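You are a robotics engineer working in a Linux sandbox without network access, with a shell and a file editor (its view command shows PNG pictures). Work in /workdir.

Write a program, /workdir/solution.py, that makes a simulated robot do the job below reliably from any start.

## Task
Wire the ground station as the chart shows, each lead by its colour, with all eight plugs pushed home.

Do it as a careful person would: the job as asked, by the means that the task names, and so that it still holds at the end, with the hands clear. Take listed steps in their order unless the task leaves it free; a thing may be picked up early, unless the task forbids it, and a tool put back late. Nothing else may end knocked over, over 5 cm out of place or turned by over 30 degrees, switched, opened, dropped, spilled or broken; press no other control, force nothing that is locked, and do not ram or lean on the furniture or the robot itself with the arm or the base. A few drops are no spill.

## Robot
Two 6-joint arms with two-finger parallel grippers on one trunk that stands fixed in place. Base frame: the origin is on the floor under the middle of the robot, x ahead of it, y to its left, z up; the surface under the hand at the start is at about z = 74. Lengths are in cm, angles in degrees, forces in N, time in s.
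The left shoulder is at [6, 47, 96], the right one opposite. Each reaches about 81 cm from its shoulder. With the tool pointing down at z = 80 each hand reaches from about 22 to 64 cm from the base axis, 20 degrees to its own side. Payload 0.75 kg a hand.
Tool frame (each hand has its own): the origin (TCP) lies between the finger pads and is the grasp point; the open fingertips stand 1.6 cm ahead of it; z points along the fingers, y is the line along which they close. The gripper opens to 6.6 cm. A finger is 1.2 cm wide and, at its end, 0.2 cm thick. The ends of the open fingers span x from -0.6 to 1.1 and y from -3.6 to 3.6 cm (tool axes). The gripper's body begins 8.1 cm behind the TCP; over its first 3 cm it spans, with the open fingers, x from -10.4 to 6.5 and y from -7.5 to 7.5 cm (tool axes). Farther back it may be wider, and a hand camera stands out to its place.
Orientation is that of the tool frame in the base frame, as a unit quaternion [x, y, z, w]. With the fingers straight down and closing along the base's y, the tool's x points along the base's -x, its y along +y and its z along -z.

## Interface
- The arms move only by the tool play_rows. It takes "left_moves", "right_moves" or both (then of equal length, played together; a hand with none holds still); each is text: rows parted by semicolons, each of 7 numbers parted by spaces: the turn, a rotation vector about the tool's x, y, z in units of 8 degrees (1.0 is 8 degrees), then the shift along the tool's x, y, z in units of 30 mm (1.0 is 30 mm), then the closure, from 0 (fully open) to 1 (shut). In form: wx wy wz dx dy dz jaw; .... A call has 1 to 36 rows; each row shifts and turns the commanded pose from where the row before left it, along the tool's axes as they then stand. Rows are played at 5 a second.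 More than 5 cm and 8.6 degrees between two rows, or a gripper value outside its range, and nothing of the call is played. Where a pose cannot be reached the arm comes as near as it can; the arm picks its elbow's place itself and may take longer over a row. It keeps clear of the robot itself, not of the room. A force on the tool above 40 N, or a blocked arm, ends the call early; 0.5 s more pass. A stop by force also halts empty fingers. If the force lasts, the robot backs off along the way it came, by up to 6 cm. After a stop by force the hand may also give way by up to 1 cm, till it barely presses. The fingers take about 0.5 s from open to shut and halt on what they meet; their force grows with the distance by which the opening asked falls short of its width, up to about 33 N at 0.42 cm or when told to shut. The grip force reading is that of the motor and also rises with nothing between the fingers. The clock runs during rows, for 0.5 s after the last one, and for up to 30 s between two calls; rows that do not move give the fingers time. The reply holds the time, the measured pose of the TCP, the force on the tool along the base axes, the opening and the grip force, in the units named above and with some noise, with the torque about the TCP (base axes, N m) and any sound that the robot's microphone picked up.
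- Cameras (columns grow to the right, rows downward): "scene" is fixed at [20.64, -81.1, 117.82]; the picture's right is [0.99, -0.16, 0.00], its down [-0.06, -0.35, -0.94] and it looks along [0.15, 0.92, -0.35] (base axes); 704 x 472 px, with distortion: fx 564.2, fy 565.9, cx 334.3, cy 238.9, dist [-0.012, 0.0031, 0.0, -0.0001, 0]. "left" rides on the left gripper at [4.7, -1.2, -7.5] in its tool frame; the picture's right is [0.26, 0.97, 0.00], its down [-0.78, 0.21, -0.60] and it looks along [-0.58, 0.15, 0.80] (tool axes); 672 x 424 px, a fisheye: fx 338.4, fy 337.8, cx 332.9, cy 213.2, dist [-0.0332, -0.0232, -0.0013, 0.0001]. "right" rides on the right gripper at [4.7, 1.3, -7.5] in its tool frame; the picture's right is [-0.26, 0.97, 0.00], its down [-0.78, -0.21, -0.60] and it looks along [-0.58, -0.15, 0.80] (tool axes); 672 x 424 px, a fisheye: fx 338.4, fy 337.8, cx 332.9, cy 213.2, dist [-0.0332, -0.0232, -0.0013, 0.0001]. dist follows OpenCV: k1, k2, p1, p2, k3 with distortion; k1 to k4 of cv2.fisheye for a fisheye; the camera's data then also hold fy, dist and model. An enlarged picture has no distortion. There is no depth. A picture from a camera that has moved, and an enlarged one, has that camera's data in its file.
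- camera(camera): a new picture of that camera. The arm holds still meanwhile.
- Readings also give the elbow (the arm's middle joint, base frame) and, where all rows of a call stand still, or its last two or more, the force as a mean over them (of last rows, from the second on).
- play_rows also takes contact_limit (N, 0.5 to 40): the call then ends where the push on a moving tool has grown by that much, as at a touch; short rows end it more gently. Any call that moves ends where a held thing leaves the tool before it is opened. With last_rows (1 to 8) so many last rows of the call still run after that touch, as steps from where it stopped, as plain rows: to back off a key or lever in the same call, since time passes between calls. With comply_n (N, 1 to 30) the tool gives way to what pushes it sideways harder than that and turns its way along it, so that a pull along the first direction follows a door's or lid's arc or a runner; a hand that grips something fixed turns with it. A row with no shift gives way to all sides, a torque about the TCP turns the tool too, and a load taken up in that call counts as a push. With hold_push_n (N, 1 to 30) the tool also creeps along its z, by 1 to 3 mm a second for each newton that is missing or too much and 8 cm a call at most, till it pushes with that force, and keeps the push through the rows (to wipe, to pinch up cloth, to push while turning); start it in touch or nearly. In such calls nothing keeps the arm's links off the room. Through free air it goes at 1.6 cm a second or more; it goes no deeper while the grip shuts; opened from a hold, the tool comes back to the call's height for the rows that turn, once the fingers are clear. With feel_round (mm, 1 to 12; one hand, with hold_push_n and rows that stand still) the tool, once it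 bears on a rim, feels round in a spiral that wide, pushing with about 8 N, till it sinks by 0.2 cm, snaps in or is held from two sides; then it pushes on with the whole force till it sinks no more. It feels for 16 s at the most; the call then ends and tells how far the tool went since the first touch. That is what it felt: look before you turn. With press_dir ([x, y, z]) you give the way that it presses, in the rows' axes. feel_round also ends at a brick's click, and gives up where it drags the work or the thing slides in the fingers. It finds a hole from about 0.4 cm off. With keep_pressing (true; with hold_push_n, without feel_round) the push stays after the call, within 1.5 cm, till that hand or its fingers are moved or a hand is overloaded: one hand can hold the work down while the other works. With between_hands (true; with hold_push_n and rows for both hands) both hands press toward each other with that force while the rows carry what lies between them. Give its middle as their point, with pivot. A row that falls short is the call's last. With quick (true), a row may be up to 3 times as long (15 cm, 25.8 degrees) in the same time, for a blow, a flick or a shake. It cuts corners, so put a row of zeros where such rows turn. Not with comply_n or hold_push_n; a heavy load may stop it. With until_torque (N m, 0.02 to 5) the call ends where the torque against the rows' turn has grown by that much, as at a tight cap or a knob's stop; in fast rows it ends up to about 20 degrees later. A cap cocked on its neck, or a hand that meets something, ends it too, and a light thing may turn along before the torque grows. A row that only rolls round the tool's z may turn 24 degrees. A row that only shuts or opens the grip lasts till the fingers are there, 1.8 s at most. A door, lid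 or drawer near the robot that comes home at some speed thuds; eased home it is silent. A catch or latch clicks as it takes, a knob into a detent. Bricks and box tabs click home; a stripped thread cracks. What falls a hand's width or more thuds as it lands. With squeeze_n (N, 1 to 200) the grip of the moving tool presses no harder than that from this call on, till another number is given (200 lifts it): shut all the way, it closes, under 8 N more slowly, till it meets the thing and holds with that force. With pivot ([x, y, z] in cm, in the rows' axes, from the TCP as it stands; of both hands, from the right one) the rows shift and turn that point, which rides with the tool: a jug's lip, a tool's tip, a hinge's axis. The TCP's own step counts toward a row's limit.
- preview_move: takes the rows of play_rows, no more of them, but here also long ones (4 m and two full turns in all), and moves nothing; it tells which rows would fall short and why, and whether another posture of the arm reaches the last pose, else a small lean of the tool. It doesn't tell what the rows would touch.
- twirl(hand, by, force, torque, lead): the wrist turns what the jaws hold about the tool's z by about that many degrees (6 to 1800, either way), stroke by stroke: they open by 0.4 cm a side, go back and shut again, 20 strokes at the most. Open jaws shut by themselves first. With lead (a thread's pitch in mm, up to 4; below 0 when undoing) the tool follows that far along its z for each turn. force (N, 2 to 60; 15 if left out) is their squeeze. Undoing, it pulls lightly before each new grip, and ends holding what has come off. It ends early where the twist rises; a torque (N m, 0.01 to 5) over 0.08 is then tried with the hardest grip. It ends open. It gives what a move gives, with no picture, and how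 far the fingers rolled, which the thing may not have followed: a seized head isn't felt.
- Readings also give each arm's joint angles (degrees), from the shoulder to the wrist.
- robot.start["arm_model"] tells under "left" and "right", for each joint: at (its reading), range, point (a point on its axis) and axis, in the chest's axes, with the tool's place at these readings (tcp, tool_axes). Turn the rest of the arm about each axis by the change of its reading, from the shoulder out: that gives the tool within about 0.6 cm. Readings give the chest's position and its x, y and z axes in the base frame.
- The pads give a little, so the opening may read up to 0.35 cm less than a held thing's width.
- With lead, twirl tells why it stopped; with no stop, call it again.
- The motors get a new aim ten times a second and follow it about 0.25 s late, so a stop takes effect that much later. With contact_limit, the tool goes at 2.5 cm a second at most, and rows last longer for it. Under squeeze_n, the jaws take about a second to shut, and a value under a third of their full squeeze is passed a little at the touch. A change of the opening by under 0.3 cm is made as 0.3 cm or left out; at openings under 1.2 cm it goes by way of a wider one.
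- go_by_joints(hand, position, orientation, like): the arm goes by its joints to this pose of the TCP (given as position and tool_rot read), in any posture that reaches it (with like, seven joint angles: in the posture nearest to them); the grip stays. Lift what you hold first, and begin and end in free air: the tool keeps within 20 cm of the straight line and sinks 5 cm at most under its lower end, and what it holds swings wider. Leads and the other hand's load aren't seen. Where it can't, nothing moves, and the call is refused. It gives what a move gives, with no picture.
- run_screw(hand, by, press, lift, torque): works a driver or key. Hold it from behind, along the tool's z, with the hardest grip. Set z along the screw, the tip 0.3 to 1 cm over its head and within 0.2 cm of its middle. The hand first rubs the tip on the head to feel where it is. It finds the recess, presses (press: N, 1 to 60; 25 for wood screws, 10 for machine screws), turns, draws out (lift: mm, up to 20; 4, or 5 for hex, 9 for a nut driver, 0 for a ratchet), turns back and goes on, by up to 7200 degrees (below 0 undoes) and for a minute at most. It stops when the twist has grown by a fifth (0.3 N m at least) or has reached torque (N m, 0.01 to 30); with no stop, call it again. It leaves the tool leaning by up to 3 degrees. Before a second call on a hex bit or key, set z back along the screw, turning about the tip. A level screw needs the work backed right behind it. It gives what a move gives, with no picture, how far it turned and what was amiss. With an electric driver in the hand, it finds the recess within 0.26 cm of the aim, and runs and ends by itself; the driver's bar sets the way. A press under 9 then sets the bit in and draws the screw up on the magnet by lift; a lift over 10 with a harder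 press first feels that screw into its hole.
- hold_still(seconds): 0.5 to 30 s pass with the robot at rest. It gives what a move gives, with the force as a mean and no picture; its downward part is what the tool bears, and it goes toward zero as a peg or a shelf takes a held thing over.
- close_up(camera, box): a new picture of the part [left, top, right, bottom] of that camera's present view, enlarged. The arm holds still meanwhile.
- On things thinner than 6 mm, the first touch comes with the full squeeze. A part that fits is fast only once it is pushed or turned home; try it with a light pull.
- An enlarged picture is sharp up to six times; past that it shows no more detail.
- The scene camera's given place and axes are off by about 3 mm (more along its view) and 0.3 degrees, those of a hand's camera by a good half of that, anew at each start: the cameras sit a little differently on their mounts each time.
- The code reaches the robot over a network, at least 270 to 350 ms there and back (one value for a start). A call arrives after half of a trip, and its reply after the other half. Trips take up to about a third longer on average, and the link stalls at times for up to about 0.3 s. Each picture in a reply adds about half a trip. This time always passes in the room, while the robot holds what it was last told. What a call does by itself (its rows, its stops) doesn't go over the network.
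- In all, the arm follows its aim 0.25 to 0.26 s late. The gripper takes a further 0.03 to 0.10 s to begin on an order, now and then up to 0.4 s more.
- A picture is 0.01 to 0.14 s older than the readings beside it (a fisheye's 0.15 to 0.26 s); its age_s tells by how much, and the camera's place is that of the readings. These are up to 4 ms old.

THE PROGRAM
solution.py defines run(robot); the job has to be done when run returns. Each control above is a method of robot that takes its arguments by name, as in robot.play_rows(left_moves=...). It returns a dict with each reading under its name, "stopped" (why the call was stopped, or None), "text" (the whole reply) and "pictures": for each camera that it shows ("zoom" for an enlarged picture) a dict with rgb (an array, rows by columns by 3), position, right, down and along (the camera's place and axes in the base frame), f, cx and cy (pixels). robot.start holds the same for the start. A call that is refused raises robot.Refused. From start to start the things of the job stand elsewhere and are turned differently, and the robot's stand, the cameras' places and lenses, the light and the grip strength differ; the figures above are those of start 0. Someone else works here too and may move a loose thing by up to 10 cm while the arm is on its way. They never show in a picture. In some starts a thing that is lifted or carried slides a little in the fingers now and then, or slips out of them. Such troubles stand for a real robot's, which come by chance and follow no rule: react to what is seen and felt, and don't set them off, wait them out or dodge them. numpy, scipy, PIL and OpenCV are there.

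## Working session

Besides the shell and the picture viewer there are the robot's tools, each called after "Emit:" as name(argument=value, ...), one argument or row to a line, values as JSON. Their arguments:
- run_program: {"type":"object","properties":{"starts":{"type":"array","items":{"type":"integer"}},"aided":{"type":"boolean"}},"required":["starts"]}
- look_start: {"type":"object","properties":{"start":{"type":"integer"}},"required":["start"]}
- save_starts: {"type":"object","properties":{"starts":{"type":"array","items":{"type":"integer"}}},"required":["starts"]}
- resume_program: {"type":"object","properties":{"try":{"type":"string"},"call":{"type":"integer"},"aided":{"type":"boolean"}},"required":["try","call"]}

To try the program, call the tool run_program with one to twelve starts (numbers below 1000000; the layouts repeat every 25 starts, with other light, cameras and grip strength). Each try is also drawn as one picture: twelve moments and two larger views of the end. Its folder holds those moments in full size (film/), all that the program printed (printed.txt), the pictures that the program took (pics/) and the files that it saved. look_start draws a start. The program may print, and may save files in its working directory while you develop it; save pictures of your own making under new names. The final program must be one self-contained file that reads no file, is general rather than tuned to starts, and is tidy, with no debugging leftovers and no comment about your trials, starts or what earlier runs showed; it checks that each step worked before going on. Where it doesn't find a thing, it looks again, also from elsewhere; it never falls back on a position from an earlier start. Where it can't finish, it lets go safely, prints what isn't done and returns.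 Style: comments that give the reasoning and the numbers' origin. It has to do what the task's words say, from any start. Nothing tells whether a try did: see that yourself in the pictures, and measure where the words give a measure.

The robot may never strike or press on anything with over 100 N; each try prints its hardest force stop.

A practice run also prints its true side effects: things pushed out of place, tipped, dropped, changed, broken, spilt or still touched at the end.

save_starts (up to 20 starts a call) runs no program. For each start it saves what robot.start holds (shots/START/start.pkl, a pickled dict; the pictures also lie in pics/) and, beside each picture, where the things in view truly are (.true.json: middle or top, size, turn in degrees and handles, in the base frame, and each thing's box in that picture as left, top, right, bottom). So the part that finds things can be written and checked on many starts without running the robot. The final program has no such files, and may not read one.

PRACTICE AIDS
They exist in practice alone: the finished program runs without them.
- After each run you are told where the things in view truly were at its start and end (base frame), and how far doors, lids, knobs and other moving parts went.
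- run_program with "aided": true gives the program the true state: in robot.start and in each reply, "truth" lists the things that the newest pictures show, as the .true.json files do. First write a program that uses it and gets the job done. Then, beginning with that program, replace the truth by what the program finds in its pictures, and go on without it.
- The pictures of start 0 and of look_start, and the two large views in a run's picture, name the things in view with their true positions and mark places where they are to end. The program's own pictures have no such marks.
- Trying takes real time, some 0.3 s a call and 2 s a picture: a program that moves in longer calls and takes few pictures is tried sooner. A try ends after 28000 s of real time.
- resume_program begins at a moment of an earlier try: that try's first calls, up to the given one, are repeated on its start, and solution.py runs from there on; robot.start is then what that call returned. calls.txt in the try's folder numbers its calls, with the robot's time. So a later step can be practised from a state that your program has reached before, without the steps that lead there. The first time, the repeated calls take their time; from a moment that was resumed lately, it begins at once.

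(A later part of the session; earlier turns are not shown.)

```bash
cd /workdir; sed -n 1,420p dev/part2.py
```

```text
# ---------------------------------------------------------------- hands, plugs and cords
WIRING = {"black": ("POWER OUT A", "MONITOR DC IN"), "red": ("POWER OUT B", "RECEIVER DC IN"),
          "yellow": ("RECEIVER AV OUT", "RECORDER AV IN"), "white": ("MONITOR AV IN", "RECORDER AV OUT")}
COLOUR_OF = {socket: colour for colour, sockets in WIRING.items() for socket in sockets}
MATE = {socket: mate for sockets in WIRING.values() for socket, mate in (sockets, sockets[::-1])}
CORD_LENGTH = 38.0
SURE = 0.68
HOME_GAP = 0.2
RELAY, BURIAL = 12, 20
Grip = namedtuple("Grip", "tilt along cost")
PLUGGING_GRIPS = [Grip(25, -0.1, 0), Grip(15, -0.55, 0.5), Grip(35, -0.1, 1)]
GRIPS = PLUGGING_GRIPS + [Grip(0, 0.3, 2), Grip(-25, 0.6, 4)]
MAP_LOW, MAP_HIGH = (-30, -44), (4, 44)
PLACES = grid(np.arange(-26, -1, 2), np.arange(-40, 41, 2), [BODY_WIDE])
STATION_BOXES = [([BOARD_X[0], BOARD_Y[0], -9], [BOARD_X[1], BOARD_Y[1], BOARD_Z]), ([4, BOARD_Y[0], 0], [30, BOARD_Y[1], 11]),
                 *(([0, low, 0], [BOX_DEPTH, high, top]) for _, low, high, top in BOXES)]
Plug = namedtuple("Plug", "colour pose score")
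Seat = namedtuple("Seat", "pose arm grip")
Step = namedtuple("Step", "cost plug arm grip socket spot source", defaults=(None, None, None))


def shifted(pose, x=0.0, y=0.0, z=0.0):
    return frame(pose[:3, :3], pose[:3, 3] + [x, y, z])


def backed(pose, distance):
    return pose @ frame(shift=[0, 0, -distance])


def pointing(tilt):
    return turned("y", 180 - tilt)


@cache
def hand_on_plug(grip):
    """The tool's pose in the frame of a lying plug, with the fingertips on the table beside its body."""
    return frame(pointing(grip.tilt), [grip.along, 0, -BODY_WIDE - (FINGER[:2] @ pointing(grip.tilt).T)[:, 2].min()])


def in_socket(socket, gap=0.0, roll=0.0):
    """A plug's pose on a socket's axis, with this gap between its body and the face."""
    return frame(turned("x", roll), socket_centre(socket) - [BODY_LONG + gap, 0, 0])


def plug_cloud(colour, pose):
    return [place(pose, cloud[::3]) for cloud in plug_parts(colour).values()]


def plug_box(socket):
    return socket_centre(socket) - [4.5, 0.8, 0.8], socket_centre(socket) + 0.8


@cache
def gripper_cloud(opening):
    finger = np.vstack([np.linspace(a, b, 8) for a, b in combinations(FINGER, 2)]) + [0, opening / 2, 0]
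    return np.vstack([finger, finger * [1, -1, 1], grid(np.linspace(-10.4, 6.5, 10), np.linspace(-7.5, 7.5, 9), [-8.1])])


@cache
def gripper_sweep(grip):
    """The open gripper on its way down to a plug, in the plug's frame."""
    return np.vstack([place(backed(hand_on_plug(grip), back), gripper_cloud(3.0)) for back in (0, 2, 4)])


def clearance(points, boxes):
    """How far these points stay from the boxes, up to 1 cm."""
    low, high = np.array(boxes).transpose(1, 0, 2)[:, :, None]
    points = points[((points > low.min(0) - 1) & (points < high.max(0) + 1)).all(1)]
    return np.linalg.norm(points - np.clip(points, low, high), axis=-1).min(initial=1.0)


def cord_between(a, b):
    """Where a cord will run, seen from above, in steps of 1 cm: it is stiff enough to leave both plugs straight backward."""
    t = np.linspace(0, 1, 41)[:, None]
    for bulge in range(30, 0, -2):
        p, q, r, s = (place(end, [-BODY_LONG - BOOT - back, 0, 0])[:2] for end, back in ((a, 0), (a, bulge), (b, bulge), (b, 0)))
        points = (1 - t) ** 3 * p + 3 * (1 - t) ** 2 * t * q + 3 * (1 - t) * t ** 2 * r + t ** 3 * s
        run = np.cumsum(np.linalg.norm(np.diff(points, axis=0, prepend=points[:1]), axis=1))
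        if run[-1] < CORD_LENGTH:
            break
    return np.stack([np.interp(np.arange(CORD_LENGTH), run, part) for part in points.T], 1)


def cover(pose, plug, end):
    """From 0 to 1, how surely a plug's half of its cord comes between fingers that take another plug at this pose.
    The farther along the cord, the less well its course is known."""
    run = np.arange(19)
    cord = cord_between(plug, shifted(plug, -30) if end is None else end)[run]
    local = place(inverse(pose), np.column_stack([cord, 0 * run]))[:, :2]
    distance = np.linalg.norm(local - np.clip(local, [-3, 0], [1, 0]), axis=1)
    return (ramp(distance, 3.2 + 0.12 * run, 1.8 + 0.04 * run) * np.interp(run, [10, 18], [1, 0.6])).max()


def hindrance(pose, socket, end):
    """From 0 to 1, how much a plug in this socket, with its cord running to the pose end, bars a plug that lies at pose."""
    room = clearance(place(pose, gripper_sweep(PLUGGING_GRIPS[0])), [plug_box(socket)])
    return max(cover(pose, in_socket(socket), end), ramp(room, 1.0, 0.3))


def in_sight(view, camera, places):
    """At which of these places a plug would be wholly in view, and near enough to be made out."""
    local = place(inverse(camera), places[:, None] + grid([-2.5, 0, 2], [-1.5, 1.5], [0]))
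    return view.shows(local).all(1) & (np.linalg.norm(local[:, 0], axis=1) < min(44, 2 * camera[2, 3]))


def posture_cost(arm, *tools):
    if min(arm.spare_reach(tool) for tool in tools) < 0:
        return np.inf
    bend = min(arm.wrist_bend(tool) for tool in tools)
    return 4 * ramp(bend, 16, 6) + (40 if bend < 5 else 0)


def roll_for(arm, socket, tool_on_plug):
    """The plugs are round where it counts, so a hand reaches farther by rolling one toward its own shoulder.
    Gives the least roll that will do, and what speaks against it."""
    for roll in -arm.sign * np.arange(0, 26, 2.5):
        cost = posture_cost(arm, *(in_socket(socket, gap, roll) @ tool_on_plug for gap in (0, 4)))
        if cost < np.inf:
            break
    return roll, cost + abs(roll) / 8


@cache
def socket_cost(arm, grip, socket):
    return roll_for(arm, socket, hand_on_plug(grip))[1]


# ---------------------------------------------------------------- what to do next
class Bench:
    """What is known of the leads, and which step is the best one from there."""

    def __init__(self, arms):
        self.arms, self.loose, self.seated, self.failures = arms, [], {}, Counter()
        self.clutter = np.zeros(np.round(np.subtract(MAP_HIGH, MAP_LOW) / TableMap.CELL).astype(int), np.float32)

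    def free_sockets(self, colour):
        return [socket for socket in WIRING[colour] if socket not in self.seated]

    def other_end(self, plug):
        ends = [other.pose for other in self.loose if other.colour == plug.colour and other is not plug]
        return next(iter(ends + [self.seated[socket].pose for socket in WIRING[plug.colour] if socket in self.seated]), None)

    def grip_cost(self, arm, pose, grip):
        """What speaks against taking or leaving a lying plug so; infinite where it can't be done."""
        tool = pose @ hand_on_plug(grip)
        cost = grip.cost + posture_cost(arm, tool, backed(tool, 7))
        if cost < np.inf:
            room = clearance(place(pose, gripper_sweep(grip)), STATION_BOXES + [plug_box(socket) for socket in self.seated])
            cost += 6 * ramp(room, 0.8, 0.1) + (30 if room < 0.1 else 0)
        return cost

    def direct_steps(self, plug):
        """For each socket that it can go straight into, the best way to take a plug there."""
        steps = []
        for arm, grip in product(self.arms, PLUGGING_GRIPS):
            sockets = [socket for socket in self.free_sockets(plug.colour) if socket_cost(arm, grip, socket) < np.inf]
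            cost = self.grip_cost(arm, plug.pose, grip) if sockets else np.inf
            steps += [Step(cost + socket_cost(arm, grip, socket) + 3 * self.failures[socket, arm, grip], plug, arm, grip, socket)
                      for socket in sockets if cost < np.inf]
        return {step.socket: step for step in sorted(steps, key=lambda step: -step.cost)}

    def best_order(self, plugs):
        """Seated cords arch over the table, and a plug under one can't be taken out. Gives the cost of the best
        order in which to seat these plugs, its first plug and socket, and how much that step bars each plug."""
        direct = [self.direct_steps(plug) for plug in plugs]
        ends = {colour: [k for k, plug in enumerate(plugs) if plug.colour == colour] for colour in WIRING}

        @cache
        def barred_by(k, socket, end):
            return hindrance(plugs[k].pose, socket, None if end is None else in_socket(end) if end in SOCKETS else plugs[end].pose)

        def barred(k, filled, left):
            return max((barred_by(k, socket, MATE[socket] if MATE[socket] in filled else
                                  next((end for end in ends[COLOUR_OF[socket]] if end in left), None)) for socket in filled), default=0)

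        @cache
        def step_cost(k, socket, end):
            cost = min(direct[k][socket].cost if socket in direct[k] else np.inf, RELAY)
            if end is not None:
                # Ends that change sides put a loop into the cord, and a far socket drags the other end along.
                cost += 3 * ((plugs[k].pose[1, 3] - plugs[end].pose[1, 3]) * (SOCKETS[socket] - SOCKETS[MATE[socket]]) < 0)
                cost += 0.5 * max(0, apart(in_socket(socket), plugs[end].pose) - 26)
            return cost

        @cache
        def rest(filled, left):
            # A lead with one end in lies less surely than one with both.
            half_done = 0.3 * sum(MATE[socket] not in filled for socket in filled)
            return min(((half_done + BURIAL * barred(k, filled, left) + rest(filled | {socket}, left - {k})[0]
                         + step_cost(k, socket, next((end for end in ends[plugs[k].colour] if end in left - {k}), None)), k, socket)
                        for k in left for socket in WIRING[plugs[k].colour] if socket not in filled), default=(0, None, None))

        filled, left = frozenset(self.seated), frozenset(range(len(plugs)))
        cost, first, socket = rest(filled, left)
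        before = [barred(k, filled, left) for k in range(len(plugs))]
        after = [0 if k == first else barred(k, filled | {socket}, left - {first}) for k in range(len(plugs))]
        return cost, first, direct[first].get(socket), before, after

    def spots(self, plug, arm, grip):
        """Places a hand's width apart at which this arm could leave the plug, best first, each with what speaks against it."""
        clutter, end = cv2.blur(self.clutter, (45, 50)), self.other_end(plug)
        others = [other.pose for other in self.loose if other is not plug]
        spots = []
        for x, y, yaw in grid(np.arange(-21, -7, 2), np.arange(-30, 28, 1.5), [0] if grip.tilt >= 0 else [-80, 80]):
            spot = lying(x, y, yaw)
            cost = 20 * clutter[tuple(((spot[:2, 3] - MAP_LOW) / TableMap.CELL).astype(int))] + posture_cost(arm, spot @ hand_on_plug(grip))
            cost += 12 * ramp(min((apart(spot, other) for other in others), default=9), 6, 2) + 0.05 * apart(spot, plug.pose)
            span = 0 if end is None else apart(spot, end)
            if cost < np.inf and apart(spot, plug.pose) > 4 and span < 31:
                spots.append((cost + 0.5 * max(0, span - 24), spot))
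        kept = []
        for cost, spot in sorted(spots, key=lambda spot: spot[0]):
            if len(kept) < 30 and all(apart(spot, other) > 3.5 for _, other in kept):
                kept.append((cost, spot))
        return [(cost + self.grip_cost(arm, spot, grip) + 6 * sum(cover(other, spot, end) for other in others), spot) for cost, spot in kept]

    def best_relay(self, plug, arm, grip, cost=0.0):
        """The step that leaves a plug where the rest of the job goes best; its cost includes that of the rest."""
        others = [other for other in self.loose if other is not plug and other.score > SURE]
        steps = [Step(cost + spot_cost + self.best_order(others + [plug._replace(pose=spot)])[0], plug, arm, grip, spot=spot)
                 for spot_cost, spot in self.spots(plug, arm, grip) if spot_cost < 60]
        return min(steps, key=lambda step: step.cost, default=None)

    def choose(self):
        plugs = [plug for plug in self.loose if plug.score > SURE] or [max(self.loose, key=lambda plug: plug.score)]
        total, first, direct, before, after = self.best_order(plugs)
        movers = [k for k in range(len(plugs)) if after[k] > before[k] + 0.25]
        note("order", round(total, 1), plugs[first].colour, round(plugs[first].pose[1, 3]), direct and (direct.socket, round(direct.cost, 1)), np.round(before, 1), np.round(after, 1))
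        if direct and direct.cost < RELAY and not movers:
            return direct
        relays = []
        for k, arm in product([first, *movers], self.arms):
            cost, grip = min((self.grip_cost(arm, plugs[k].pose, grip) + 3 * self.failures[plugs[k].colour, arm, grip], grip) for grip in GRIPS)
            if cost < np.inf:
                relays.append(self.best_relay(plugs[k], arm, grip, cost + BURIAL * before[k]))
        relay = min(filter(None, relays), key=lambda step: step.cost, default=None)
        note("relay", relay and round(relay.cost, 1))
        return relay if not direct or relay and relay.cost < total + max(0, direct.cost - RELAY) else direct


# ---------------------------------------------------------------- the job
class Job:
    def __init__(self, robot):
        self.robot = robot
        station = self.find_station()
        self.arms = [Arm(robot, side, station) for side in ("right", "left")]
        self.bench = Bench(self.arms)
        self.arm, self.step, self.held, self.in_the_way = None, None, None, None
        self.hints, self.duds, self.unchecked = [], [], []
        poses = [frame(pointing(0), at) for at in grid([-24, -19, -14, -10], np.arange(-30, 31, 6), [24])]
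        self.lookouts = [(arm, pose, in_sight(arm.lens, pose @ arm.mount, PLACES))
                         for arm in self.arms for pose in poses if arm.spare_reach(pose) > 0 and arm.wrist_bend(pose) > 10]

    # ------------------------------------------------------------ looking
    def find_station(self):
        picture = self.robot.start["pictures"]["scene"]
        view, camera = View(picture), pose_of_camera(picture)
        prior = inverse(camera) @ search_station(view, camera)
        fit = fit_station(view, prior, spread(2, 2, 0.4, 0.4, 0.4, 0.4), inverse(prior)[:3, 3])
        station = camera @ fit.pose
        note("station", station[:3, 3], round(heading(station), 1), matched(fit, "ring"), matched(fit, "board", "box"))
        return frame(turned("z", heading(station)), [*station[:2, 3], TABLE_Z])

    def park(self, arm):
        arm.move(arm.base @ frame(pointing(0), [30, 36 * arm.sign, TABLE_Z + 26]), step=2.8)

    def use(self, arm):
        if arm is not self.arm:
            self.park(self.arms[self.arms[0] is arm])
            self.arm = arm

    def orient(self, blockers=()):
        """Take a whole picture and put the arm's readings right by the station in it."""
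        arm = self.arm
        seated = [body for socket, seat in self.bench.seated.items() for body in plug_cloud(COLOUR_OF[socket], seat.pose)]
        view = arm.look([*seated, *blockers])
        fit = fit_station(view, inverse(arm.camera), arm.pose_doubt, arm.pose[:3, 3])
        rings, board = matched(fit, "ring"), matched(fit, "board")
        surprise = fit.step @ np.linalg.solve(arm.pose_doubt, fit.step)
        good = rings[0] >= 12 and rings[1] > 0.6 and board[0] >= 12 and surprise < 25
        note("orient", "ok" if good else "BAD", np.round([*rings, *board], 2), fit.step, round(surprise, 1), "sd", np.sqrt(np.diag(fit.doubt)))
        if good:
            arm.learn(fit)
        return view

    def spot_plugs(self):
        """Bring the list of loose plugs up to date with what the hand sees of the table."""
        view, bench = self.orient(), self.bench
        table = TableMap(view, self.arm.camera, MAP_LOW, MAP_HIGH)
        bench.clutter[table.seen] = 1 - likeness(table.rgb, "green")[table.seen]
        plugs = []
        for colour in filter(bench.free_sockets, WIRING):
            known = [plug for plug in bench.loose if plug.colour == colour]
            found = [Plug(colour, pose, score + 0.2 * any(plug.score > SURE and apart(plug.pose, pose) < 1.5 for plug in known)
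                          - 0.15 * sum(apart(dud, pose) < 1.5 for dud in self.duds)) for score, pose in table.plugs(colour)]
            # One that this view doesn't show is still where it was, unless a better one has turned up.
            unseen = [plug._replace(score=min(plug.score, SURE + 0.01)) for plug in known
                      if not in_sight(view, self.arm.camera, plug.pose[None, :3, 3])[0]]
            kept = []
            for plug in sorted(found + unseen, key=lambda plug: -plug.score):
                if plug.score > 0.45 and all(apart(plug.pose, other.pose) > 2 for other in kept):
                    kept.append(plug)
            plugs += kept[:len(bench.free_sockets(colour))]
        bench.loose = sorted(plugs, key=lambda plug: plug.pose[1, 3])
        note("loose", " ".join(f"{p.colour}({p.pose[0, 3]:.0f},{p.pose[1, 3]:.0f},{heading(p.pose):.0f}:{p.score:.2f})" for p in bench.loose))

    def search(self):
        """Look over the table till no plug is missing, each time from where most is to be gained."""
        chance = 0.1 + np.exp(-0.5 * ((PLACES[:, 0] + 8) / 5) ** 2) * (np.abs(PLACES[:, 1]) < 31)
        for hint in self.hints:
            chance += 15 * np.exp(-0.5 * (np.linalg.norm(PLACES - hint[:3, 3], axis=1) / 3) ** 2)
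        lookouts = list(self.lookouts)
        for views in range(16):
            found = sum(plug.score > SURE for plug in self.bench.loose)
            if found + len(self.bench.seated) == len(SOCKETS):
                self.hints = []
                break
            if found and views >= 6:
                break
            gains = [chance[seen].sum() * (1.3 if arm is self.arm else 1) for arm, _, seen in lookouts]
            arm, pose, seen = lookouts.pop(np.argmax(gains))
            chance[seen] *= 0.1
            self.use(arm)
            arm.move(pose, step=2.8, opening=6.6)
            self.spot_plugs()

    def fit_plug(self, view, colour, prior, doubt, starts=np.zeros((1, 6)), reaches=(0.3, 0.2, 0.15, 0.1, 0.07, 0.05, 0.04)):
        """The best of the fits from several beginnings, and which share of the plug's outline it matches."""
        fits = [(fit_outline(view, prior, plug_outline(colour), doubt, reaches, start=start, margin=None), fit_outline.last) for start in starts]
        fit, last = max(fits, key=lambda fit: matched(fit[0])[0] - 2 * fit[0].step @ np.linalg.solve(doubt, fit[0].step))
        SHOW(view, last)
        note("plug", list(fit.shares.values()), fit.step)
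        return fit, matched(fit, "body", "boot")[1]

    def cord_across(self, view, colour, pose):
        """The socket whose cord, in this enlarged view, runs over a lying plug or hangs beside it between the fingers."""
        to_camera = inverse(self.arm.camera)
        zone = place(pose, grid(np.arange(-2.3, 1.4, 0.1), np.arange(-2, 2, 0.1), [BODY_WIDE]))
        zone = place(to_camera, zone[zone[:, 0] < -1.2])
        zone = zone[view.shows(zone)]
        on_plug = np.any([covered(zone, body, 0.012) for body in plug_cloud(colour, to_camera @ pose)], 0)
        for socket in sorted(self.bench.seated, key=lambda socket: abs(SOCKETS[socket] - pose[1, 3])) if len(zone) else ():
            area = 0.01 * (likeness(view.sample(view.pixels(zone)), COLOUR_OF[socket]) > 0.5)
            over, beside = area[on_plug].sum() * (COLOUR_OF[socket] != colour), area[~on_plug].sum() * (pose[0, 3] > -14)
            end = in_socket(MATE[socket]) if MATE[socket] in self.bench.seated else None
            if over > 0.3 or beside > 0.7 and hindrance(pose, socket, end) > 0.2:
                note("SNAG", socket, over, beside)
                return socket
        return None

    def check(self, socket):
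        """Look at a seated plug from close by; gives the step that puts it right if it isn't home."""
        colour, seat = COLOUR_OF[socket], self.bench.seated[socket]
        self.use(seat.arm)
        seat.arm.move(backed(seat.pose @ hand_on_plug(seat.grip), 6), step=2.0, opening=4.0)
        self.orient()
        view = seat.arm.look(close_on=np.vstack(plug_cloud(colour, seat.pose)[:2]))
        # One that has come loose stands off the face and droops.
        starts = [[-gap, 0, -0.03 * droop, 0, -droop, 0] for gap, droop in ((0, 0), (0.35, 0), (0.7, 5), (0.7, 12), (1.1, 12), (1.1, 25))]
        fit, share = self.fit_plug(view, colour, inverse(seat.arm.camera) @ seat.pose, spread(0.6, 0.1, 0.2, 5, 8, 3), starts)
        note("gap", socket, round(-fit.step[0], 2), round(share, 2))
        if share > 0.3 and -fit.step[0] < HOME_GAP:
            return None
        pose = shifted(seat.pose, *fit.step[:3]) if share > 0.3 else seat.pose
        return Step(0, Plug(colour, pose, 1), seat.arm, seat.grip, socket, source=socket)

    # ------------------------------------------------------------ handling
    def holding(self):
        return self.held is not None and 1.1 < self.arm.opening < 1.5

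    def grasp(self, colour, pose):
        """Close the fingers on a plug, lying or in a socket, that is within a few mm of this pose."""
        arm, grip = self.arm, self.step.grip
        hand = hand_on_plug(grip) @ frame(shift=[0, -arm.middle, 0])
        arm.move(backed(pose @ hand, 3), step=1.2, opening=3.0, wary=True)
        view = arm.look(close_on=np.vstack(plug_cloud(colour, pose)[:3]))
        fit, share = self.fit_plug(view, colour, inverse(arm.camera) @ pose, spread(0.4, 0.4, 0.15, 5, 3, 4), reaches=(0.5, 0.3, 0.2, 0.1, 0.06))
        seen = arm.camera @ fit.pose if share > 0.35 else pose
        pose = frame(turned("z", heading(seen) - heading(pose)) @ pose[:3, :3], seen[:3, 3])
        self.in_the_way = None if self.step.source else self.cord_across(view, colour, pose)
        if self.in_the_way:
            raise Failed("a cord runs over the plug")
        arm.move(backed(pose @ hand, 1), shifted(pose @ hand, z=-0.15), step=0.6, free=False, wary=True)
        held = inverse(arm.pose) @ seen
        note("down", np.round(arm.force, 1), np.round((inverse(pose @ hand) @ arm.pose)[:3, 3], 2))
        arm.set_opening(0)
        note("width", arm.opening)
        # The pads leave the plug only its place in their plane, and its pitch.
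        self.held = frame(pointing(grip.tilt).T @ turned("y", turn_between(inverse(hand), held)[1]), [held[0, 3], arm.middle, held[2, 3]])
        if not self.holding():
            self.duds.append(pose)
            raise Failed("the fingers did not close on the plug alone")

    def pick(self, plug):
        arm, bench, grip = self.arm, self.bench, self.step.grip
        arm.move(backed(plug.pose @ hand_on_plug(grip), 7), step=2.5, opening=4.0)
        self.spot_plugs()
        same = [other for other in bench.loose if other.colour == plug.colour and apart(other.pose, plug.pose) < 2
                and abs(heading(inverse(other.pose) @ plug.pose)) < 25]
        if not same:
            self.hints.append(plug.pose)
            raise Failed("the plug is not where it was seen")
        sweep = place(same[0].pose, gripper_sweep(grip))
        self.in_the_way = next((socket for socket in bench.seated if clearance(sweep, [plug_box(socket)]) < 0.05), None)
        if self.in_the_way:
            raise Failed("a seated plug leaves the fingers no room")
        self.grasp(plug.colour, same[0].pose)
        self.forget(plug.colour)
        arm.move(shifted(arm.pose, z=1.5), shifted(arm.pose, x=min(0, -9 - plug.pose[0, 3]), z=6.5), step=1.2)

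    def forget(self, colour):
        """A lead that is handled moves at both ends, so these have to be looked for anew."""
        self.hints += [plug.pose for plug in self.bench.loose if plug.colour == colour]
        self.bench.loose = [plug for plug in self.bench.loose if plug.colour != colour]

    def unplug(self, plug, socket):
        self.arm.move(backed(plug.pose @ hand_on_plug(self.step.grip), 6), step=2.0, opening=4.0)
        self.bench.seated.pop(socket, None)
```

```bash
cd /workdir; sed -n 420,620p dev/part2.py; cat dev/dbg.py; cat dev/lg.sh
```

```text
        self.bench.seated.pop(socket, None)
        self.orient(plug_cloud(plug.colour, plug.pose))
        self.grasp(plug.colour, plug.pose)
        self.forget(plug.colour)
        self.pull_out(socket)
        self.arm.move(shifted(self.arm.pose, x=-2, z=2.5), step=1.2)

    def lay_down(self, spot):
        tool = spot @ inverse(self.held)
        tool = shifted(tool, z=max(0, -place(tool, FINGER[:2])[:, 2].min()))
        self.arm.move(shifted(tool, z=6.5), step=1.5)
        self.arm.move(shifted(tool, z=1), shifted(tool, z=0.05), step=0.8, free=False, wary=True)
        self.hints.append(spot)
        self.let_go()
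        self.withdraw()

    def let_go(self):
        self.held = None
        self.arm.set_opening(max(2.4, self.arm.opening))
        self.arm.move(backed(self.arm.pose, 3.5), step=1.0)

    def withdraw(self):
        self.arm.move(shifted(backed(self.arm.pose, 3), x=-1, z=3), step=1.5)

    def sight(self, socket):
        """From one enlarged picture, the plug's pose in the hand and the hand's place before the socket."""
        arm, colour = self.arm, COLOUR_OF[socket]
        if not self.holding():
            raise Failed("the plug has left the fingers")
        prior = inverse(arm.mount) @ self.held
        view = arm.look(close_on=np.vstack([*plug_cloud(colour, arm.pose @ self.held)[:3], disc(0, RING) + socket_centre(socket)]))
        # It may have slid or swivelled between the pads.
        fit, share = self.fit_plug(view, colour, prior, spread(0.4, 0.2, 0.4, 1, 6, 1.5), grid([0, -0.4, 0.4], [0], [0, -0.3, 0.3], [0], [0], [0]))
        if share < 0.4:
            fit, share = self.fit_plug(view, colour, prior, spread(0.7, 0.2, 0.5, 1, 15, 1.5), grid([0, -0.7, 0.7], [0], [0, -0.5, 0.5], [0], [0, -15, 15], [0]))
        if share > 0.3:
            self.held = arm.mount @ fit.pose
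            arm.middle = self.held[1, 3]
        view.blockers += plug_cloud(colour, inverse(arm.mount) @ self.held)
        edges = socket_outline(socket, True)
        mouth = fit_outline(view, inverse(arm.camera), lambda _: edges, arm.pose_doubt, (0.3, 0.2, 0.12, 0.06, 0.06), arm.pose[:3, 3], margin=0.006)
        SHOW(view, fit_outline.last)
        surprise = mouth.step @ np.linalg.solve(arm.pose_doubt, mouth.step)
        good = matched(mouth)[0] >= 8 and matched(mouth)[1] > 0.6 and surprise < 40
        note("mouth", "ok" if good else "BAD", list(mouth.shares.values()), mouth.step, round(surprise, 1))
        if good:
            arm.learn(mouth)

    def tip(self, socket):
        """The held plug's tip, from the middle of the socket's mouth."""
        return place(self.arm.pose @ self.held, [BODY_LONG + PINS[COLOUR_OF[socket]].length, 0, 0]) - socket_centre(socket)

    def tool_at(self, socket, tip, roll, trim=(0, 0, 0)):
        """The tool's pose that puts the held plug's tip there."""
        pin = PINS[COLOUR_OF[socket]].length
        return shifted(nudged(in_socket(socket, pin, roll), [0, 0, 0, *trim], np.array([BODY_LONG + pin, 0, 0])), *tip) @ inverse(self.held)

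    def enter(self, socket):
        """Creep up to the mouth; tells whether the tip came to it squarely."""
        for _ in range(8):
            tip = self.tip(socket)
            note("creep", tip, np.round(self.arm.force, 1))
            if tip[0] > -0.12:
                return np.linalg.norm(tip[1:]) < 0.13
            self.arm.creep(np.array([0.2, *np.clip(-0.8 * tip[1:], -0.12, 0.12), 0, 0, 0]))
        return False

    def push(self, socket, roll):
        """Push along the socket's axis, ever harder; tells whether the plug snapped home."""
        arm, trim, snaps = self.arm, np.zeros(3), self.arm.sounds["snap"]
        for force in range(2, 31, 2):
            tip = self.tip(socket)
            arm.press(self.tool_at(socket, tip if tip[0] > 0.3 else [max(tip[0], 0.1), 0, 0], roll, trim), force)
            tip, turn = self.tip(socket), turn_between(in_socket(socket, 0, roll), arm.pose @ self.held)
            trim = np.clip(trim - 0.5 * turn, -1.5, 1.5)
            note("push", force, tip, np.round(arm.force, 1), np.round(turn, 1))
            on_rim = force >= 6 and tip[0] < 0.2
            if arm.sounds["snap"] > snaps or on_rim or np.abs(tip[1:]).max() > 0.4 or np.linalg.norm(arm.force) > 35:
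                break
        arm.press(arm.pose, 0)
        return arm.sounds["snap"] > snaps

    def pull_out(self, socket):
        for force in range(0, -28, -3):
            if self.tip(socket)[0] > 0.25:
                self.arm.press(self.arm.pose, force)
                note("pull", force, self.tip(socket), np.round(self.arm.force, 1))
        self.arm.move(shifted(self.arm.pose, x=-2.5), step=0.5)

    def roll_at(self, socket):
        """The roll with which the plug, as it now sits in the hand, can be pushed home."""
        roll, cost = roll_for(self.arm, socket, inverse(self.held))
        leading_edge = place(in_socket(socket, 0, roll) @ inverse(self.held), np.linspace(FINGER[1], FINGER[2], 20))
        if cost == np.inf or clearance(leading_edge, STATION_BOXES) < 0.05:
            raise Failed("the plug sits badly in the fingers")
        return roll

    def insert(self, socket):
        arm, roll = self.arm, self.roll_at(socket)
        arm.move(self.tool_at(socket, [-5, 0, 3], roll), self.tool_at(socket, [-3.5, 0, 0], roll), self.tool_at(socket, [-2, 0, 0], roll), step=1.5)
        self.orient(plug_cloud(COLOUR_OF[socket], arm.pose @ self.held))
        self.sight(socket)
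        for _ in range(5):
            roll = self.roll_at(socket)
            arm.move(self.tool_at(socket, [-2.3, 0, 0], roll), self.tool_at(socket, [-0.8, 0, 0], roll), step=0.4)
            self.sight(socket)
            turn = turn_between(in_socket(socket, 0, roll), arm.pose @ self.held)
            if np.abs(turn[1:]).max() > 1.5 or not self.enter(socket):
                note("AGAIN", turn)
                continue
            if self.push(socket, roll):
                self.bench.seated[socket] = Seat(in_socket(socket, 0, roll), arm, self.step.grip)
                self.unchecked.append(socket)
                return self.let_go()
            note("RETRY")
            self.pull_out(socket)
        raise Failed("the plug does not go in")

    def recover(self):
        """Leave whatever is in the hand on the table, and get the hand clear."""
        arm, step = self.arm, self.step
        for attempt in range(4):
            try:
                if self.holding() and attempt < 2:
                    for socket in {step.socket, step.source} - {None}:
                        if self.tip(socket)[0] > -1 and np.linalg.norm(self.tip(socket)[1:]) < 1:
                            self.pull_out(socket)
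                    arm.move(shifted(arm.pose, x=min(0, -8 - arm.pose[0, 3])), step=0.8)
                    relay = self.bench.best_relay(step.plug._replace(pose=arm.pose @ self.held), arm, step.grip)
                    self.lay_down(relay.spot if relay else lying(*step.plug.pose[:2, 3], heading(step.plug.pose)))
                elif self.held is not None or arm.pose[2, 3] < 7:
                    self.hints.append(shifted(arm.pose, z=BODY_WIDE - arm.pose[2, 3]))
                    self.let_go()
                    self.withdraw()
                return
            except Failed as reason:
                note("FAILED AGAIN", reason)

    def next_step(self):
        """What to do now; None when all is done, or nothing more can be."""
        bench = self.bench
        if len(bench.seated) == len(SOCKETS) or any([arm.sounds.pop("pop", 0) for arm in self.arms]):
            # Work on one plug may have loosened others.
            self.unchecked = sorted(bench.seated, key=lambda socket: -abs(SOCKETS[socket] - self.arm.pose[1, 3]))
        while self.unchecked:
            if step := self.check(self.unchecked.pop()):
                return step
        self.search()
        if source := self.in_the_way:
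            seat, self.in_the_way = bench.seated.pop(source), None
            step = bench.best_relay(Plug(COLOUR_OF[source], seat.pose, 1), seat.arm, seat.grip)
            bench.seated[source] = seat
            if step:
                return step._replace(source=source)
        return bench.choose() if bench.loose else None

    def carry_out(self, step):
        note("=====", step.plug.colour, step.source or step.plug.pose[:2, 3], step.arm.side, step.grip.tilt, step.socket or step.spot[:2, 3])
        self.use(step.arm)
        if step.source:
            self.unplug(step.plug, step.source)
            self.arm.sounds.pop("pop", 0)
        else:
            self.pick(step.plug)
        if step.socket:
            self.insert(step.socket)
        else:
            self.lay_down(step.spot)

    def run(self):
        for _ in range(30):
            try:
                self.step = None
                self.step = self.next_step()
                if self.step is None:
                    break
                self.carry_out(self.step)
            except Failed as reason:
                note("FAILED", reason)
                if self.step:
                    self.bench.failures[self.step.socket or self.step.plug.colour, self.step.arm, self.step.grip] += 1
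                self.recover()
            self.arm.unwind()
        for arm in self.arms:
            self.park(arm)
        note("END", len(self.bench.seated))


def run(robot):
    Job(robot).run()
"""Development wrapper: logs views and fits of core."""
import sys,os,pickle,builtins,traceback
import numpy as np,cv2
np.set_printoptions(precision=2,suppress=True,linewidth=250)
def load():
    src=''.join(open('/workdir/dev/'+f).read() for f in('part1.py','part2.py'))
    open('/workdir/dev/core.py','w').write(src) if os.access('/workdir/dev/core.py',os.W_OK) else None
    import types
    m=types.ModuleType('core');m.CALLS=[0];m.note=lambda *a:None
    import linecache;linecache.cache['core']=(len(src),None,src.splitlines(True),'core')
    exec(compile(src,'core','exec'),m.__dict__);return m
def overlay(v,lasts):
    im=np.clip(v.rgb[...,::-1],0,255).astype(np.uint8).copy()
    for f,m,c,px,*_ in lasts:
        for b,g in zip(px,m):cv2.circle(im,tuple((b*16).astype(int)),16,(0,255,0) if g else (255,0,255),-1,cv2.LINE_AA,4)
    return np.ascontiguousarray(im[::-1,::-1])
def slim(r):
    r=dict(r)
    if r.get('pictures'):
        r['pictures']={k:{**p,'rgb':cv2.imencode('.png',p['rgb'],[cv2.IMWRITE_PNG_COMPRESSION,1])[1]} for k,p in r['pictures'].items()}
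    return r
def fat(r):
    for p in (r.get('pictures') or {}).values():p['rgb']=cv2.imdecode(p['rgb'],1)
    return r
class Spy:
    def __init__(s,robot,m,replay):
        s.r=robot;s.m=m;s.Refused=robot.Refused;s.t=0;s.pic=None;s.truth=None;s.upto=0;s.tape=open('tape.pkl','wb')
        if replay:
            s.old=open('/workdir/runs/'+replay[0]+'/tape.pkl','rb');s.upto=replay[1];s.start=fat(pickle.load(s.old))
        else:s.start=robot.start
        pickle.dump(slim(s.start),s.tape);m.LIVE=lambda:m.CALLS[0]>=s.upto
    def __getattr__(s,n):
        def g(**k):
            if s.m.CALLS[0]<s.upto:
                r=fat(pickle.load(s.old));assert r['call'][0]==n,(r['call'],n)
            else:r=getattr(s.r,n)(**k)
            pickle.dump({**slim(r),'call':(n,k)},s.tape);s.tape.flush()
            s.m.CALLS[0]+=1;s.t=r.get('t',s.t)
            if r.get('pictures'):s.pic=list(r['pictures'].values())[0];s.truth=r.get('truth')
            extra=[l for l in r.get('text','').splitlines() if not l.startswith(('left','right','chest','t:','stops so far'))] if n in('play_rows','go_by_joints') else []
            if extra:s.m.note('TEXT',' | '.join(extra)[:300])
            return r
        return g
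def run(robot,entry=None,keep=True,replay=None):
    m=load();log=[];spy=Spy(robot,m,replay);out=open('log.txt','w');os.makedirs('ov',exist_ok=True);os.makedirs('raw',exist_ok=True)
    def note(*a):
        if m.LIVE():print(f'[{m.CALLS[0]}]',*a,file=out,flush=True)
    m.note=note
    look=m.Arm.look;fo=m.fit_outline
    def look2(arm,*a,**k):
        v=look(arm,*a,**k);v.n=m.CALLS[0];v.lasts=[]
        cv2.imwrite(f'ov/{v.n:03d}.jpg',overlay(v,[]))
        if keep:
            p=dict(spy.pic);p['rgb']=cv2.imencode('.jpg',p['rgb'],[1,97,cv2.IMWRITE_JPEG_SAMPLING_FACTOR,cv2.IMWRITE_JPEG_SAMPLING_FACTOR_444])[1]
            v.rec=dict(pic=p,blockers=list(v.blockers),camera=arm.camera,pose=arm.pose,read=arm.read,base=arm.base,side=arm.side,joints=arm.joints,mount=arm.mount,opening=arm.opening,truth=spy.truth,fits=[])
            pickle.dump(v.rec,open(f'raw/{v.n:03d}.pkl','wb'))
        return v
    def show(view,last):
        if hasattr(view,'n'):
            view.lasts.append(last);cv2.imwrite(f'ov/{view.n:03d}.jpg',overlay(view,view.lasts))
    m.SHOW=show
    def fo2(view,prior,outline,spread,reaches,*a,**k):
        fo2.last=(np.zeros((0,2)),[],[],[],[],np.zeros(6))
        r=fo(view,prior,outline,spread,reaches,*a,**k)
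        caller=sys._getframe(1).f_code.co_name
        if caller=='fit_station':show(view,fo2.last)
        if caller in('fit_station','sight') and hasattr(view,'rec'):
            view.rec['fits'].append(dict(prior=prior,pose=r.pose,shares=r.shares,doubt=spread,step=r.step,reaches=reaches,caller=caller));pickle.dump(view.rec,open(f'raw/{view.n:03d}.pkl','wb'))
        return r
    fp=m.Job.fit_plug
    def fp2(job,view,colour,prior,doubt,*a,**k):
        both=fp(job,view,colour,prior,doubt,*a,**k);r=both[0]
        if hasattr(view,'rec'):
            view.rec['fits'].append(dict(prior=prior,pose=r.pose,shares=r.shares,doubt=doubt,step=r.step,colour=colour,caller='plug '+sys._getframe(1).f_code.co_name));pickle.dump(view.rec,open(f'raw/{view.n:03d}.pkl','wb'))
        return both
    m.Job.fit_plug=fp2
    m.Arm.look=look2;m.fit_outline=fo2
    try:(entry or (lambda m,r:m.run(r)))(m,spy)
    except Exception:
        note(traceback.format_exc());print('CRASH')
#!/bin/bash
# short story of a run
grep -E "=====|FAILED|RETRY|SNAG|END|Error|thud|pop|UNWIND|gap .* (0\.[1-9][0-9]* |[1-9][0-9.]* |[-0-9.]* 0\.[0-3])" /workdir/runs/$1/log.txt | sed -E 's/\(the readings.*//; s/  +/ /g' | cut -c1-${2:-130}
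```

```bash
cd /workdir; sed -n 262,385p dev/part1.py; cat dev/mock.py
```

```text
    """Move a model (pose: model to camera) till its outline lies on the picture's edges. outline(pose) gives
    named edges; doubt is the covariance of the twist about the pivot by which the prior is off. Gives the
    pose and, for each edge, how many of its points are in view and how many of those found their match."""
    step = np.zeros(6) if start is None else np.array(start, float)
    stiffness = np.linalg.inv(doubt)
    for reach in reaches:
        pose = nudged(prior, step, pivot)
        edges = outline(pose)
        finds = {name: find_edge(view, pose, edge, reach, margin) for name, edge in edges.items()}
        finds = {name: find for name, find in finds.items() if find}
        if not finds:
            return Fit(prior, np.zeros(6), doubt, {})
        points, found, normal, scale, clear = (np.concatenate(part) for part in zip(*finds.values()))
        names = np.concatenate([[name] * len(find[0]) for name, find in finds.items()])
        weight = clear * np.concatenate([[4 * edges[name].weight / max(len(find[0]), 20)] * len(find[0]) for name, find in finds.items()])
        noise = np.maximum(reach * scale / 5, 0.6)

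        def misfit(trial):
            return ((view.pixels(place(nudged(prior, trial, pivot), points)) - found) * normal).sum(1) / noise

        for softness in (4.0, 2.0, 1.0, 1.0):
            miss = misfit(step)
            jacobian = np.stack([(misfit(step + 0.01 * axis) - miss) / 0.01 for axis in np.eye(6)], 1)
            trust = (weight / (1 + (miss / softness) ** 2) ** 2)[:, None] * jacobian
            step = step - np.linalg.solve(trust.T @ jacobian + stiffness, trust.T @ miss + stiffness @ step)
        matched = (np.abs(misfit(step)) < 2) & (clear > 0.3)
        shares = {name: (int(matched[names == name].sum()), int((names == name).sum())) for name in finds}
        fit_outline.last = (found, matched, clear, view.pixels(place(nudged(prior, step, pivot), points)), names, step)
    return Fit(nudged(prior, step, pivot), step, np.linalg.inv(trust.T @ jacobian + stiffness), shares)


def matched(fit, *prefixes):
    """How many points of the edges whose names begin so were matched, and which share of those in view that is."""
    counts = [count for name, count in fit.shares.items() if name.startswith(prefixes or "")]
    good, seen = np.sum(counts + [(0, 0)], 0)
    return good, good / max(seen, 1)


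# ---------------------------------------------------------------- the station
def socket_centre(name):
    return np.array([0.0, SOCKETS[name], SOCKET_Z])


def socket_outline(name, enlarged):
    """A socket's printed ring and, for an enlarged picture, the light rim of its hole, which stands out a little."""
    centre = socket_centre(name)
    rim = centre - [0.035, 0, 0]
    if "AV" in name:
        edges = {"ring": circle(centre, RING, drop_in(0.3, 1, -1), 2.0)}
        small = {"rim": circle(rim, 0.298, drop_in(-0.5, -0.3, 1), count=24), "hole": circle(rim, 0.225, drop_in(-1, -1, 0), count=24)}
    else:
        # The receiver's black ring hardly shows on its black case.
        edges = {} if "RECEIVER" in name else {"ring": circle(centre, RING, drop_in(0, -0.5, -1), 2.0)}
        small = {"rim": circle(rim, 0.358, light_line, 2.0)}
    return {f"{part} {name}": edge for part, edge in {**edges, **(small if enlarged else {})}.items()}


def station_outline(free_sockets):
    front, (right, left) = BOARD_X[0], BOARD_Y
    wood = drop_in(1, -0.5, -0.5)
    edges = {"board front": line([front, right, 0], [front, left, 0], [-1, 0, -1], wood),
             "board left": line([0, left, BOARD_Z], [4, left, BOARD_Z], [0, 1, 0], wood, 0.5),
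             "board right": line([0, right, BOARD_Z], [4, right, BOARD_Z], [0, -1, 0], wood, 0.5)}
    for index, (_, low, high, _) in enumerate(BOXES):
        edges[f"box {index}"] = line([0.21, low + 0.5, BOARD_Z], [0.21, high - 0.5, BOARD_Z], [-1, 0, -1], drop_in(0, -1, 0), 0.5)
    for name in free_sockets:
        edges.update(socket_outline(name, False))
    return edges


def station_patches():
    """Points on the station's coloured parts, as (colour, points); each patch counts the same."""
    patches = []
    for colour, low, high, top in BOXES:
        across = np.linspace(low + 0.5, high - 0.5, 4)
        patches.append((colour, np.vstack([grid([0.0], across, [BOARD_Z + 0.5, top - 0.3]), grid([0.6, BOX_DEPTH - 0.6], across, [top])])))
    along = np.linspace(BOARD_Y[0] + 0.5, BOARD_Y[1] - 0.5, 14)
    patches.append(("wood", np.vstack([grid([BOARD_X[0]], along, [BOARD_Z]), grid([0, 2], [BOARD_Y[0] + 0.8, BOARD_Y[1] - 0.8], [BOARD_Z])])))
    patches.append(("green", np.vstack([grid([BOARD_X[0] - 0.7], along, [0]), grid([0, 2], [BOARD_Y[0] - 1, BOARD_Y[1] + 1], [0])])))
    patches.append(("yellow", np.array([socket_centre(name) + [0, dy, 0] for name in SOCKETS if "AV" in name for dy in (-0.5, 0.5)])))
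    return patches


def station_scorer(view, blur):
    patches = station_patches()
    maps = {colour: cv2.GaussianBlur(likeness(view.rgb, colour).astype(np.float32), (0, 0), blur) for colour, _ in patches}

    def score(poses):
        total = 0
        for colour, points in patches:
            seen = np.einsum("hij,nj->hni", poses[:, :3, :3], points) + poses[:, None, :3, 3]
            total = total + np.where(view.shows(seen), view.sample(view.pixels(seen), maps[colour]), 0.3).mean(1)
        return total / len(patches)
    return score


def climb(score, prior, doubt, pivot=np.zeros(3), rounds=8):
    """The twist from the prior that scores best, by drawing ever closer round the best ones so far."""
    random, root = np.random.default_rng(0), np.linalg.cholesky(doubt)
    middle, width = np.zeros(6), np.ones(6)
    for _ in range(rounds):
        draws = middle + width * random.normal(size=(120, 6))
        scores = score(np.array([nudged(prior, root @ draw, pivot) for draw in draws])) - 0.004 * (draws ** 2).sum(1)
        best = draws[np.argsort(-scores)[:12]]
        middle, width = best.mean(0), 0.4 * width + 0.6 * best.std(0)
    return root @ middle


def search_station(view, camera):
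    """The station's rough pose on the table, from the colours of its parts."""
    trials = np.array([frame(turned("z", yaw), [x, y, TABLE_Z])
                       for x, y, yaw in grid(np.arange(40, 68, 1.5), np.arange(-30, 30, 1.5), np.arange(-30, 31, 5))])
    return trials[station_scorer(view, 5)(inverse(camera) @ trials).argmax()]


def fit_station(view, prior, doubt, pivot):
    """The station's pose in the camera's frame. A vague prior is first bettered by the colours of the parts."""
    edges = station_outline(SOCKETS)
    if np.trace(doubt) < 1.5:
        return fit_outline(view, prior, lambda _: edges, doubt, (0.4, 0.25, 0.15, 0.15), pivot)
    start = climb(station_scorer(view, 2.5), prior, doubt, pivot)
    return fit_outline(view, prior, lambda _: edges, doubt, (0.7, 0.5, 0.3, 0.2, 0.15), pivot, start)


"""kinematic mock with stale pictures and random troubles: catches plain errors"""
import sys,os,pickle,json,random;sys.path.insert(0,'/workdir/dev')
import dbg,numpy as np,cv2
from scipy.spatial.transform import Rotation
n=int(sys.argv[1]);trouble=float(sys.argv[2]);random.seed(n)
os.makedirs(f'/tmp/mock{n}',exist_ok=True);os.chdir(f'/tmp/mock{n}')
class R:
    class Refused(Exception):pass
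    def __init__(s):
        s.start=pickle.load(open(f'/workdir/shots/{n}/start.pkl','rb'));s.now={k:v for k,v in s.start.items() if k not in('pictures','arm_model')};s.job=None;s.push=0
    def reply(s,**k):return {**s.now,'stopped':None,'text':'','pictures':{},**k}
    def play_rows(s,contact_limit=None,**k):
        (name,text),=k.items();h=name.split('_')[0];m=s.m
        P=m.frame(Rotation.from_quat(s.now[h+'_tool_rot']).as_matrix(),s.now[h+'_position'])
        P=getattr(s,h,P)
        for row in text.split(';'):
            r=np.array(row.split(),float);assert np.linalg.norm(r[:3])*8<8.6 and np.linalg.norm(r[3:6])*3<5 and 0<=r[6]<=1,r
            P=P@m.frame(m.rotation(r[:3]*8),r[3:6]*3)
        arm=[a for a in s.job.arms if a.side==h][0];setattr(s,h,P)
        j=arm.solve(arm.base@P,arm.joints);P=m.inverse(arm.base)@m.twisted(arm.base@P,-arm.forward(j)[1][:,:3]@arm.lag)
        s.now.update({h+'_tool_rot':Rotation.from_matrix(P[:3,:3]).as_quat(),h+'_position':P[:3,3],h+'_joint angles':list(j),h+'_width':max(1.28,6.6*(1-r[6]))})
        caller=[f.name for f in __import__('traceback').extract_stack()]
        if 'push' in caller and random.random()<0.5:return s.reply(heard='snap')
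        if random.random()<trouble/10:setattr(s,h,P);return s.reply(stopped='mock stop',heard='pop')
        return s.reply()
    def camera(s,camera):return s.reply(pictures={camera:s.start['pictures'][camera]})
    def close_up(s,camera,box):return s.reply(pictures={'zoom':s.start['pictures'][camera]})
    def go_by_joints(s,**k):raise s.Refused('mock')
r=R()
def entry(m,spy):
    r.m=m;init=m.Job.__init__;sp=m.Job.spot_plugs;fp=m.Job.fit_plug;co=m.Job.carry_out;ca=m.Job.cord_across;world=[]
    def init2(job,robot):
        init(job,robot);r.job=job
        T=[t for t in json.load(open(f'/workdir/shots/{n}/pics/000_scene.true.json'))['things'] if 'plug' in t['name']]
        for t,c in zip(T,['red']*2+['black']*2+['yellow']*2+['white']*2):
            P=job.arms[0].base@m.frame(m.turned('z',t['yaw']+90),t['centre']);world.append(m.Plug(c,m.lying(*P[:2,3],m.heading(P)),1))
    def sp2(job):
        sp(job);job.bench.loose=[]
        for c in m.WIRING:job.bench.loose+=[p._replace() for p in world if p.colour==c][:len(job.bench.free_sockets(c))]
    def fp2(job,view,colour,prior,doubt,*a,**k):
        f,_=fp(job,view,colour,prior,doubt);return f._replace(pose=prior,step=np.eye(6)[0]*(-0.6 if random.random()<trouble else 0)),0.9
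    def co2(job,step):
        co(job,step)
        if not step.source:
            p=min([p for p in world if p.colour==step.plug.colour],key=lambda p:m.apart(p.pose,step.plug.pose));world[:]=[q for q in world if q is not p]+[p]
        else:p=[p for p in world if p.colour==step.plug.colour][-1]
        if step.spot is not None:world[:]=[p._replace(pose=step.spot)]+[q for q in world if q is not p]
    def ca2(job,*a):
        ca(job,*a);return random.choice(list(job.bench.seated)) if job.bench.seated and random.random()<trouble else None
    m.Job.__init__,m.Job.spot_plugs,m.Job.fit_plug,m.Job.carry_out,m.Job.cord_across=init2,sp2,fp2,co2,ca2
    m.Arm.learn=lambda *a:None
    m.run(spy)
dbg.run(r,entry,keep=True)
os.system('grep -E "=====|FAILED|END" log.txt | cut -c1-100|tail -%s; grep -A40 Traceback log.txt | tail -12'%(sys.argv[3] if sys.argv[3:] else 3))
```

```bash
cd /workdir; for s in 0 21; do echo "--- $s"; dev/lg.sh 017_start$s 150; done; sed -n '/^\[5\]/,/^\[3[0-9]\] ====/p' runs/017_start0/log.txt | cut -c1-220 | head -40
```

```text
--- 0
[3] ===== black [-4.8 21.9] left 25 POWER OUT A
[14] FAILED the plug sits badly in the fingers
[22] ===== red [-10.5 8.2] left 25 POWER OUT B
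[55] ===== red [-7.2 2. ] left 25 RECEIVER DC IN
[85] ===== white [-11.3 -16.7] right 25 [-21. 1.5]
[104] ===== yellow [ -3.6 -12.9] right 25 RECORDER AV IN
[142] ===== yellow [-5.4 -6. ] right 25 RECEIVER AV OUT
[171] ===== black [-9.2 25.3] left 35 MONITOR DC IN
[182] FAILED the plug sits badly in the fingers
[192] ===== white [-22.3 2.2] right 25 MONITOR AV IN
[226] ===== white [-13.3 -23.4] right 25 RECORDER AV OUT
[259] ===== black [ -8.6 -12.3] right 15 MONITOR DC IN
[261] FAILED the plug is not where it was seen
[261] ===== black [ -8.8 -12.3] right 25 MONITOR DC IN
[295] ===== black [-9. 22.7] left 15 POWER OUT A
[351] END 8
--- 21
[16] ===== white [ -4.4 -20.9] right 15 RECORDER AV OUT
[52] ===== yellow [-9.7 -6.5] right 25 [-19. -6.]
[66] ===== white [ -6.6 -14.1] right 25 MONITOR AV IN
[99] ===== yellow [-18.6 -5.9] right 25 RECORDER AV IN
[132] ===== black [-10.8 17.9] left 25 [-19. 6.]
[147] ===== red [-7.9 13.6] left 25 POWER OUT B
[181] ===== red [-9.8 2.7] left 25 RECEIVER DC IN
[186] FAILED stopped in row 9 (left hand): the force on the tool changed by as much as was asked; the commanded pose now lies on the row's line, as fa
[189] ===== red [-9.8 2.6] left 35 RECEIVER DC IN
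[194] FAILED stopped in row 9 (left hand): the force on the tool changed by as much as was asked; the commanded pose now lies on the row's line, as fa
[197] ===== red [-9.7 2.6] right 25 RECEIVER DC IN
[228] ===== yellow [-6.7 0.8] left 25 RECEIVER AV OUT
[231] FAILED the plug is not where it was seen
[234] ===== yellow [-7.6 13.3] right 35 RECEIVER AV OUT
[245] FAILED the plug sits badly in the fingers
[253] ===== yellow [-9.1 0.3] right 25 RECEIVER AV OUT
[283] ===== black [-12.6 24.6] left 25 POWER OUT A
[317] ===== black [-13.8 7.2] left 25 MONITOR DC IN
[321] SNAG RECEIVER DC IN 0.46 0.6
[321] FAILED a cord runs over the plug
[324] ===== red RECEIVER DC IN right 25 [-21. 4.5]
[341] FAILED stopped in row 4 (right hand): the arm was blocked; the commanded pose is now the measured one
[351] FAILED AGAIN stopped in row 4 (right hand): the arm was blocked; the commanded pose is now the measured one
[355] TEXT heard: pop
[377] gap POWER OUT A 0.12 0.69
[386] ===== black [-13.4 7.5] left 25 MONITOR DC IN
[399] FAILED the plug sits badly in the fingers
[408] ===== black [-18.4 10.3] left 25 MONITOR DC IN
[418] FAILED the plug sits badly in the fingers
[426] ===== black [-13.1 10.6] right 35 MONITOR DC IN
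[457] ===== red [-18.6 3.9] left 15 RECEIVER DC IN
[516] END 8
```

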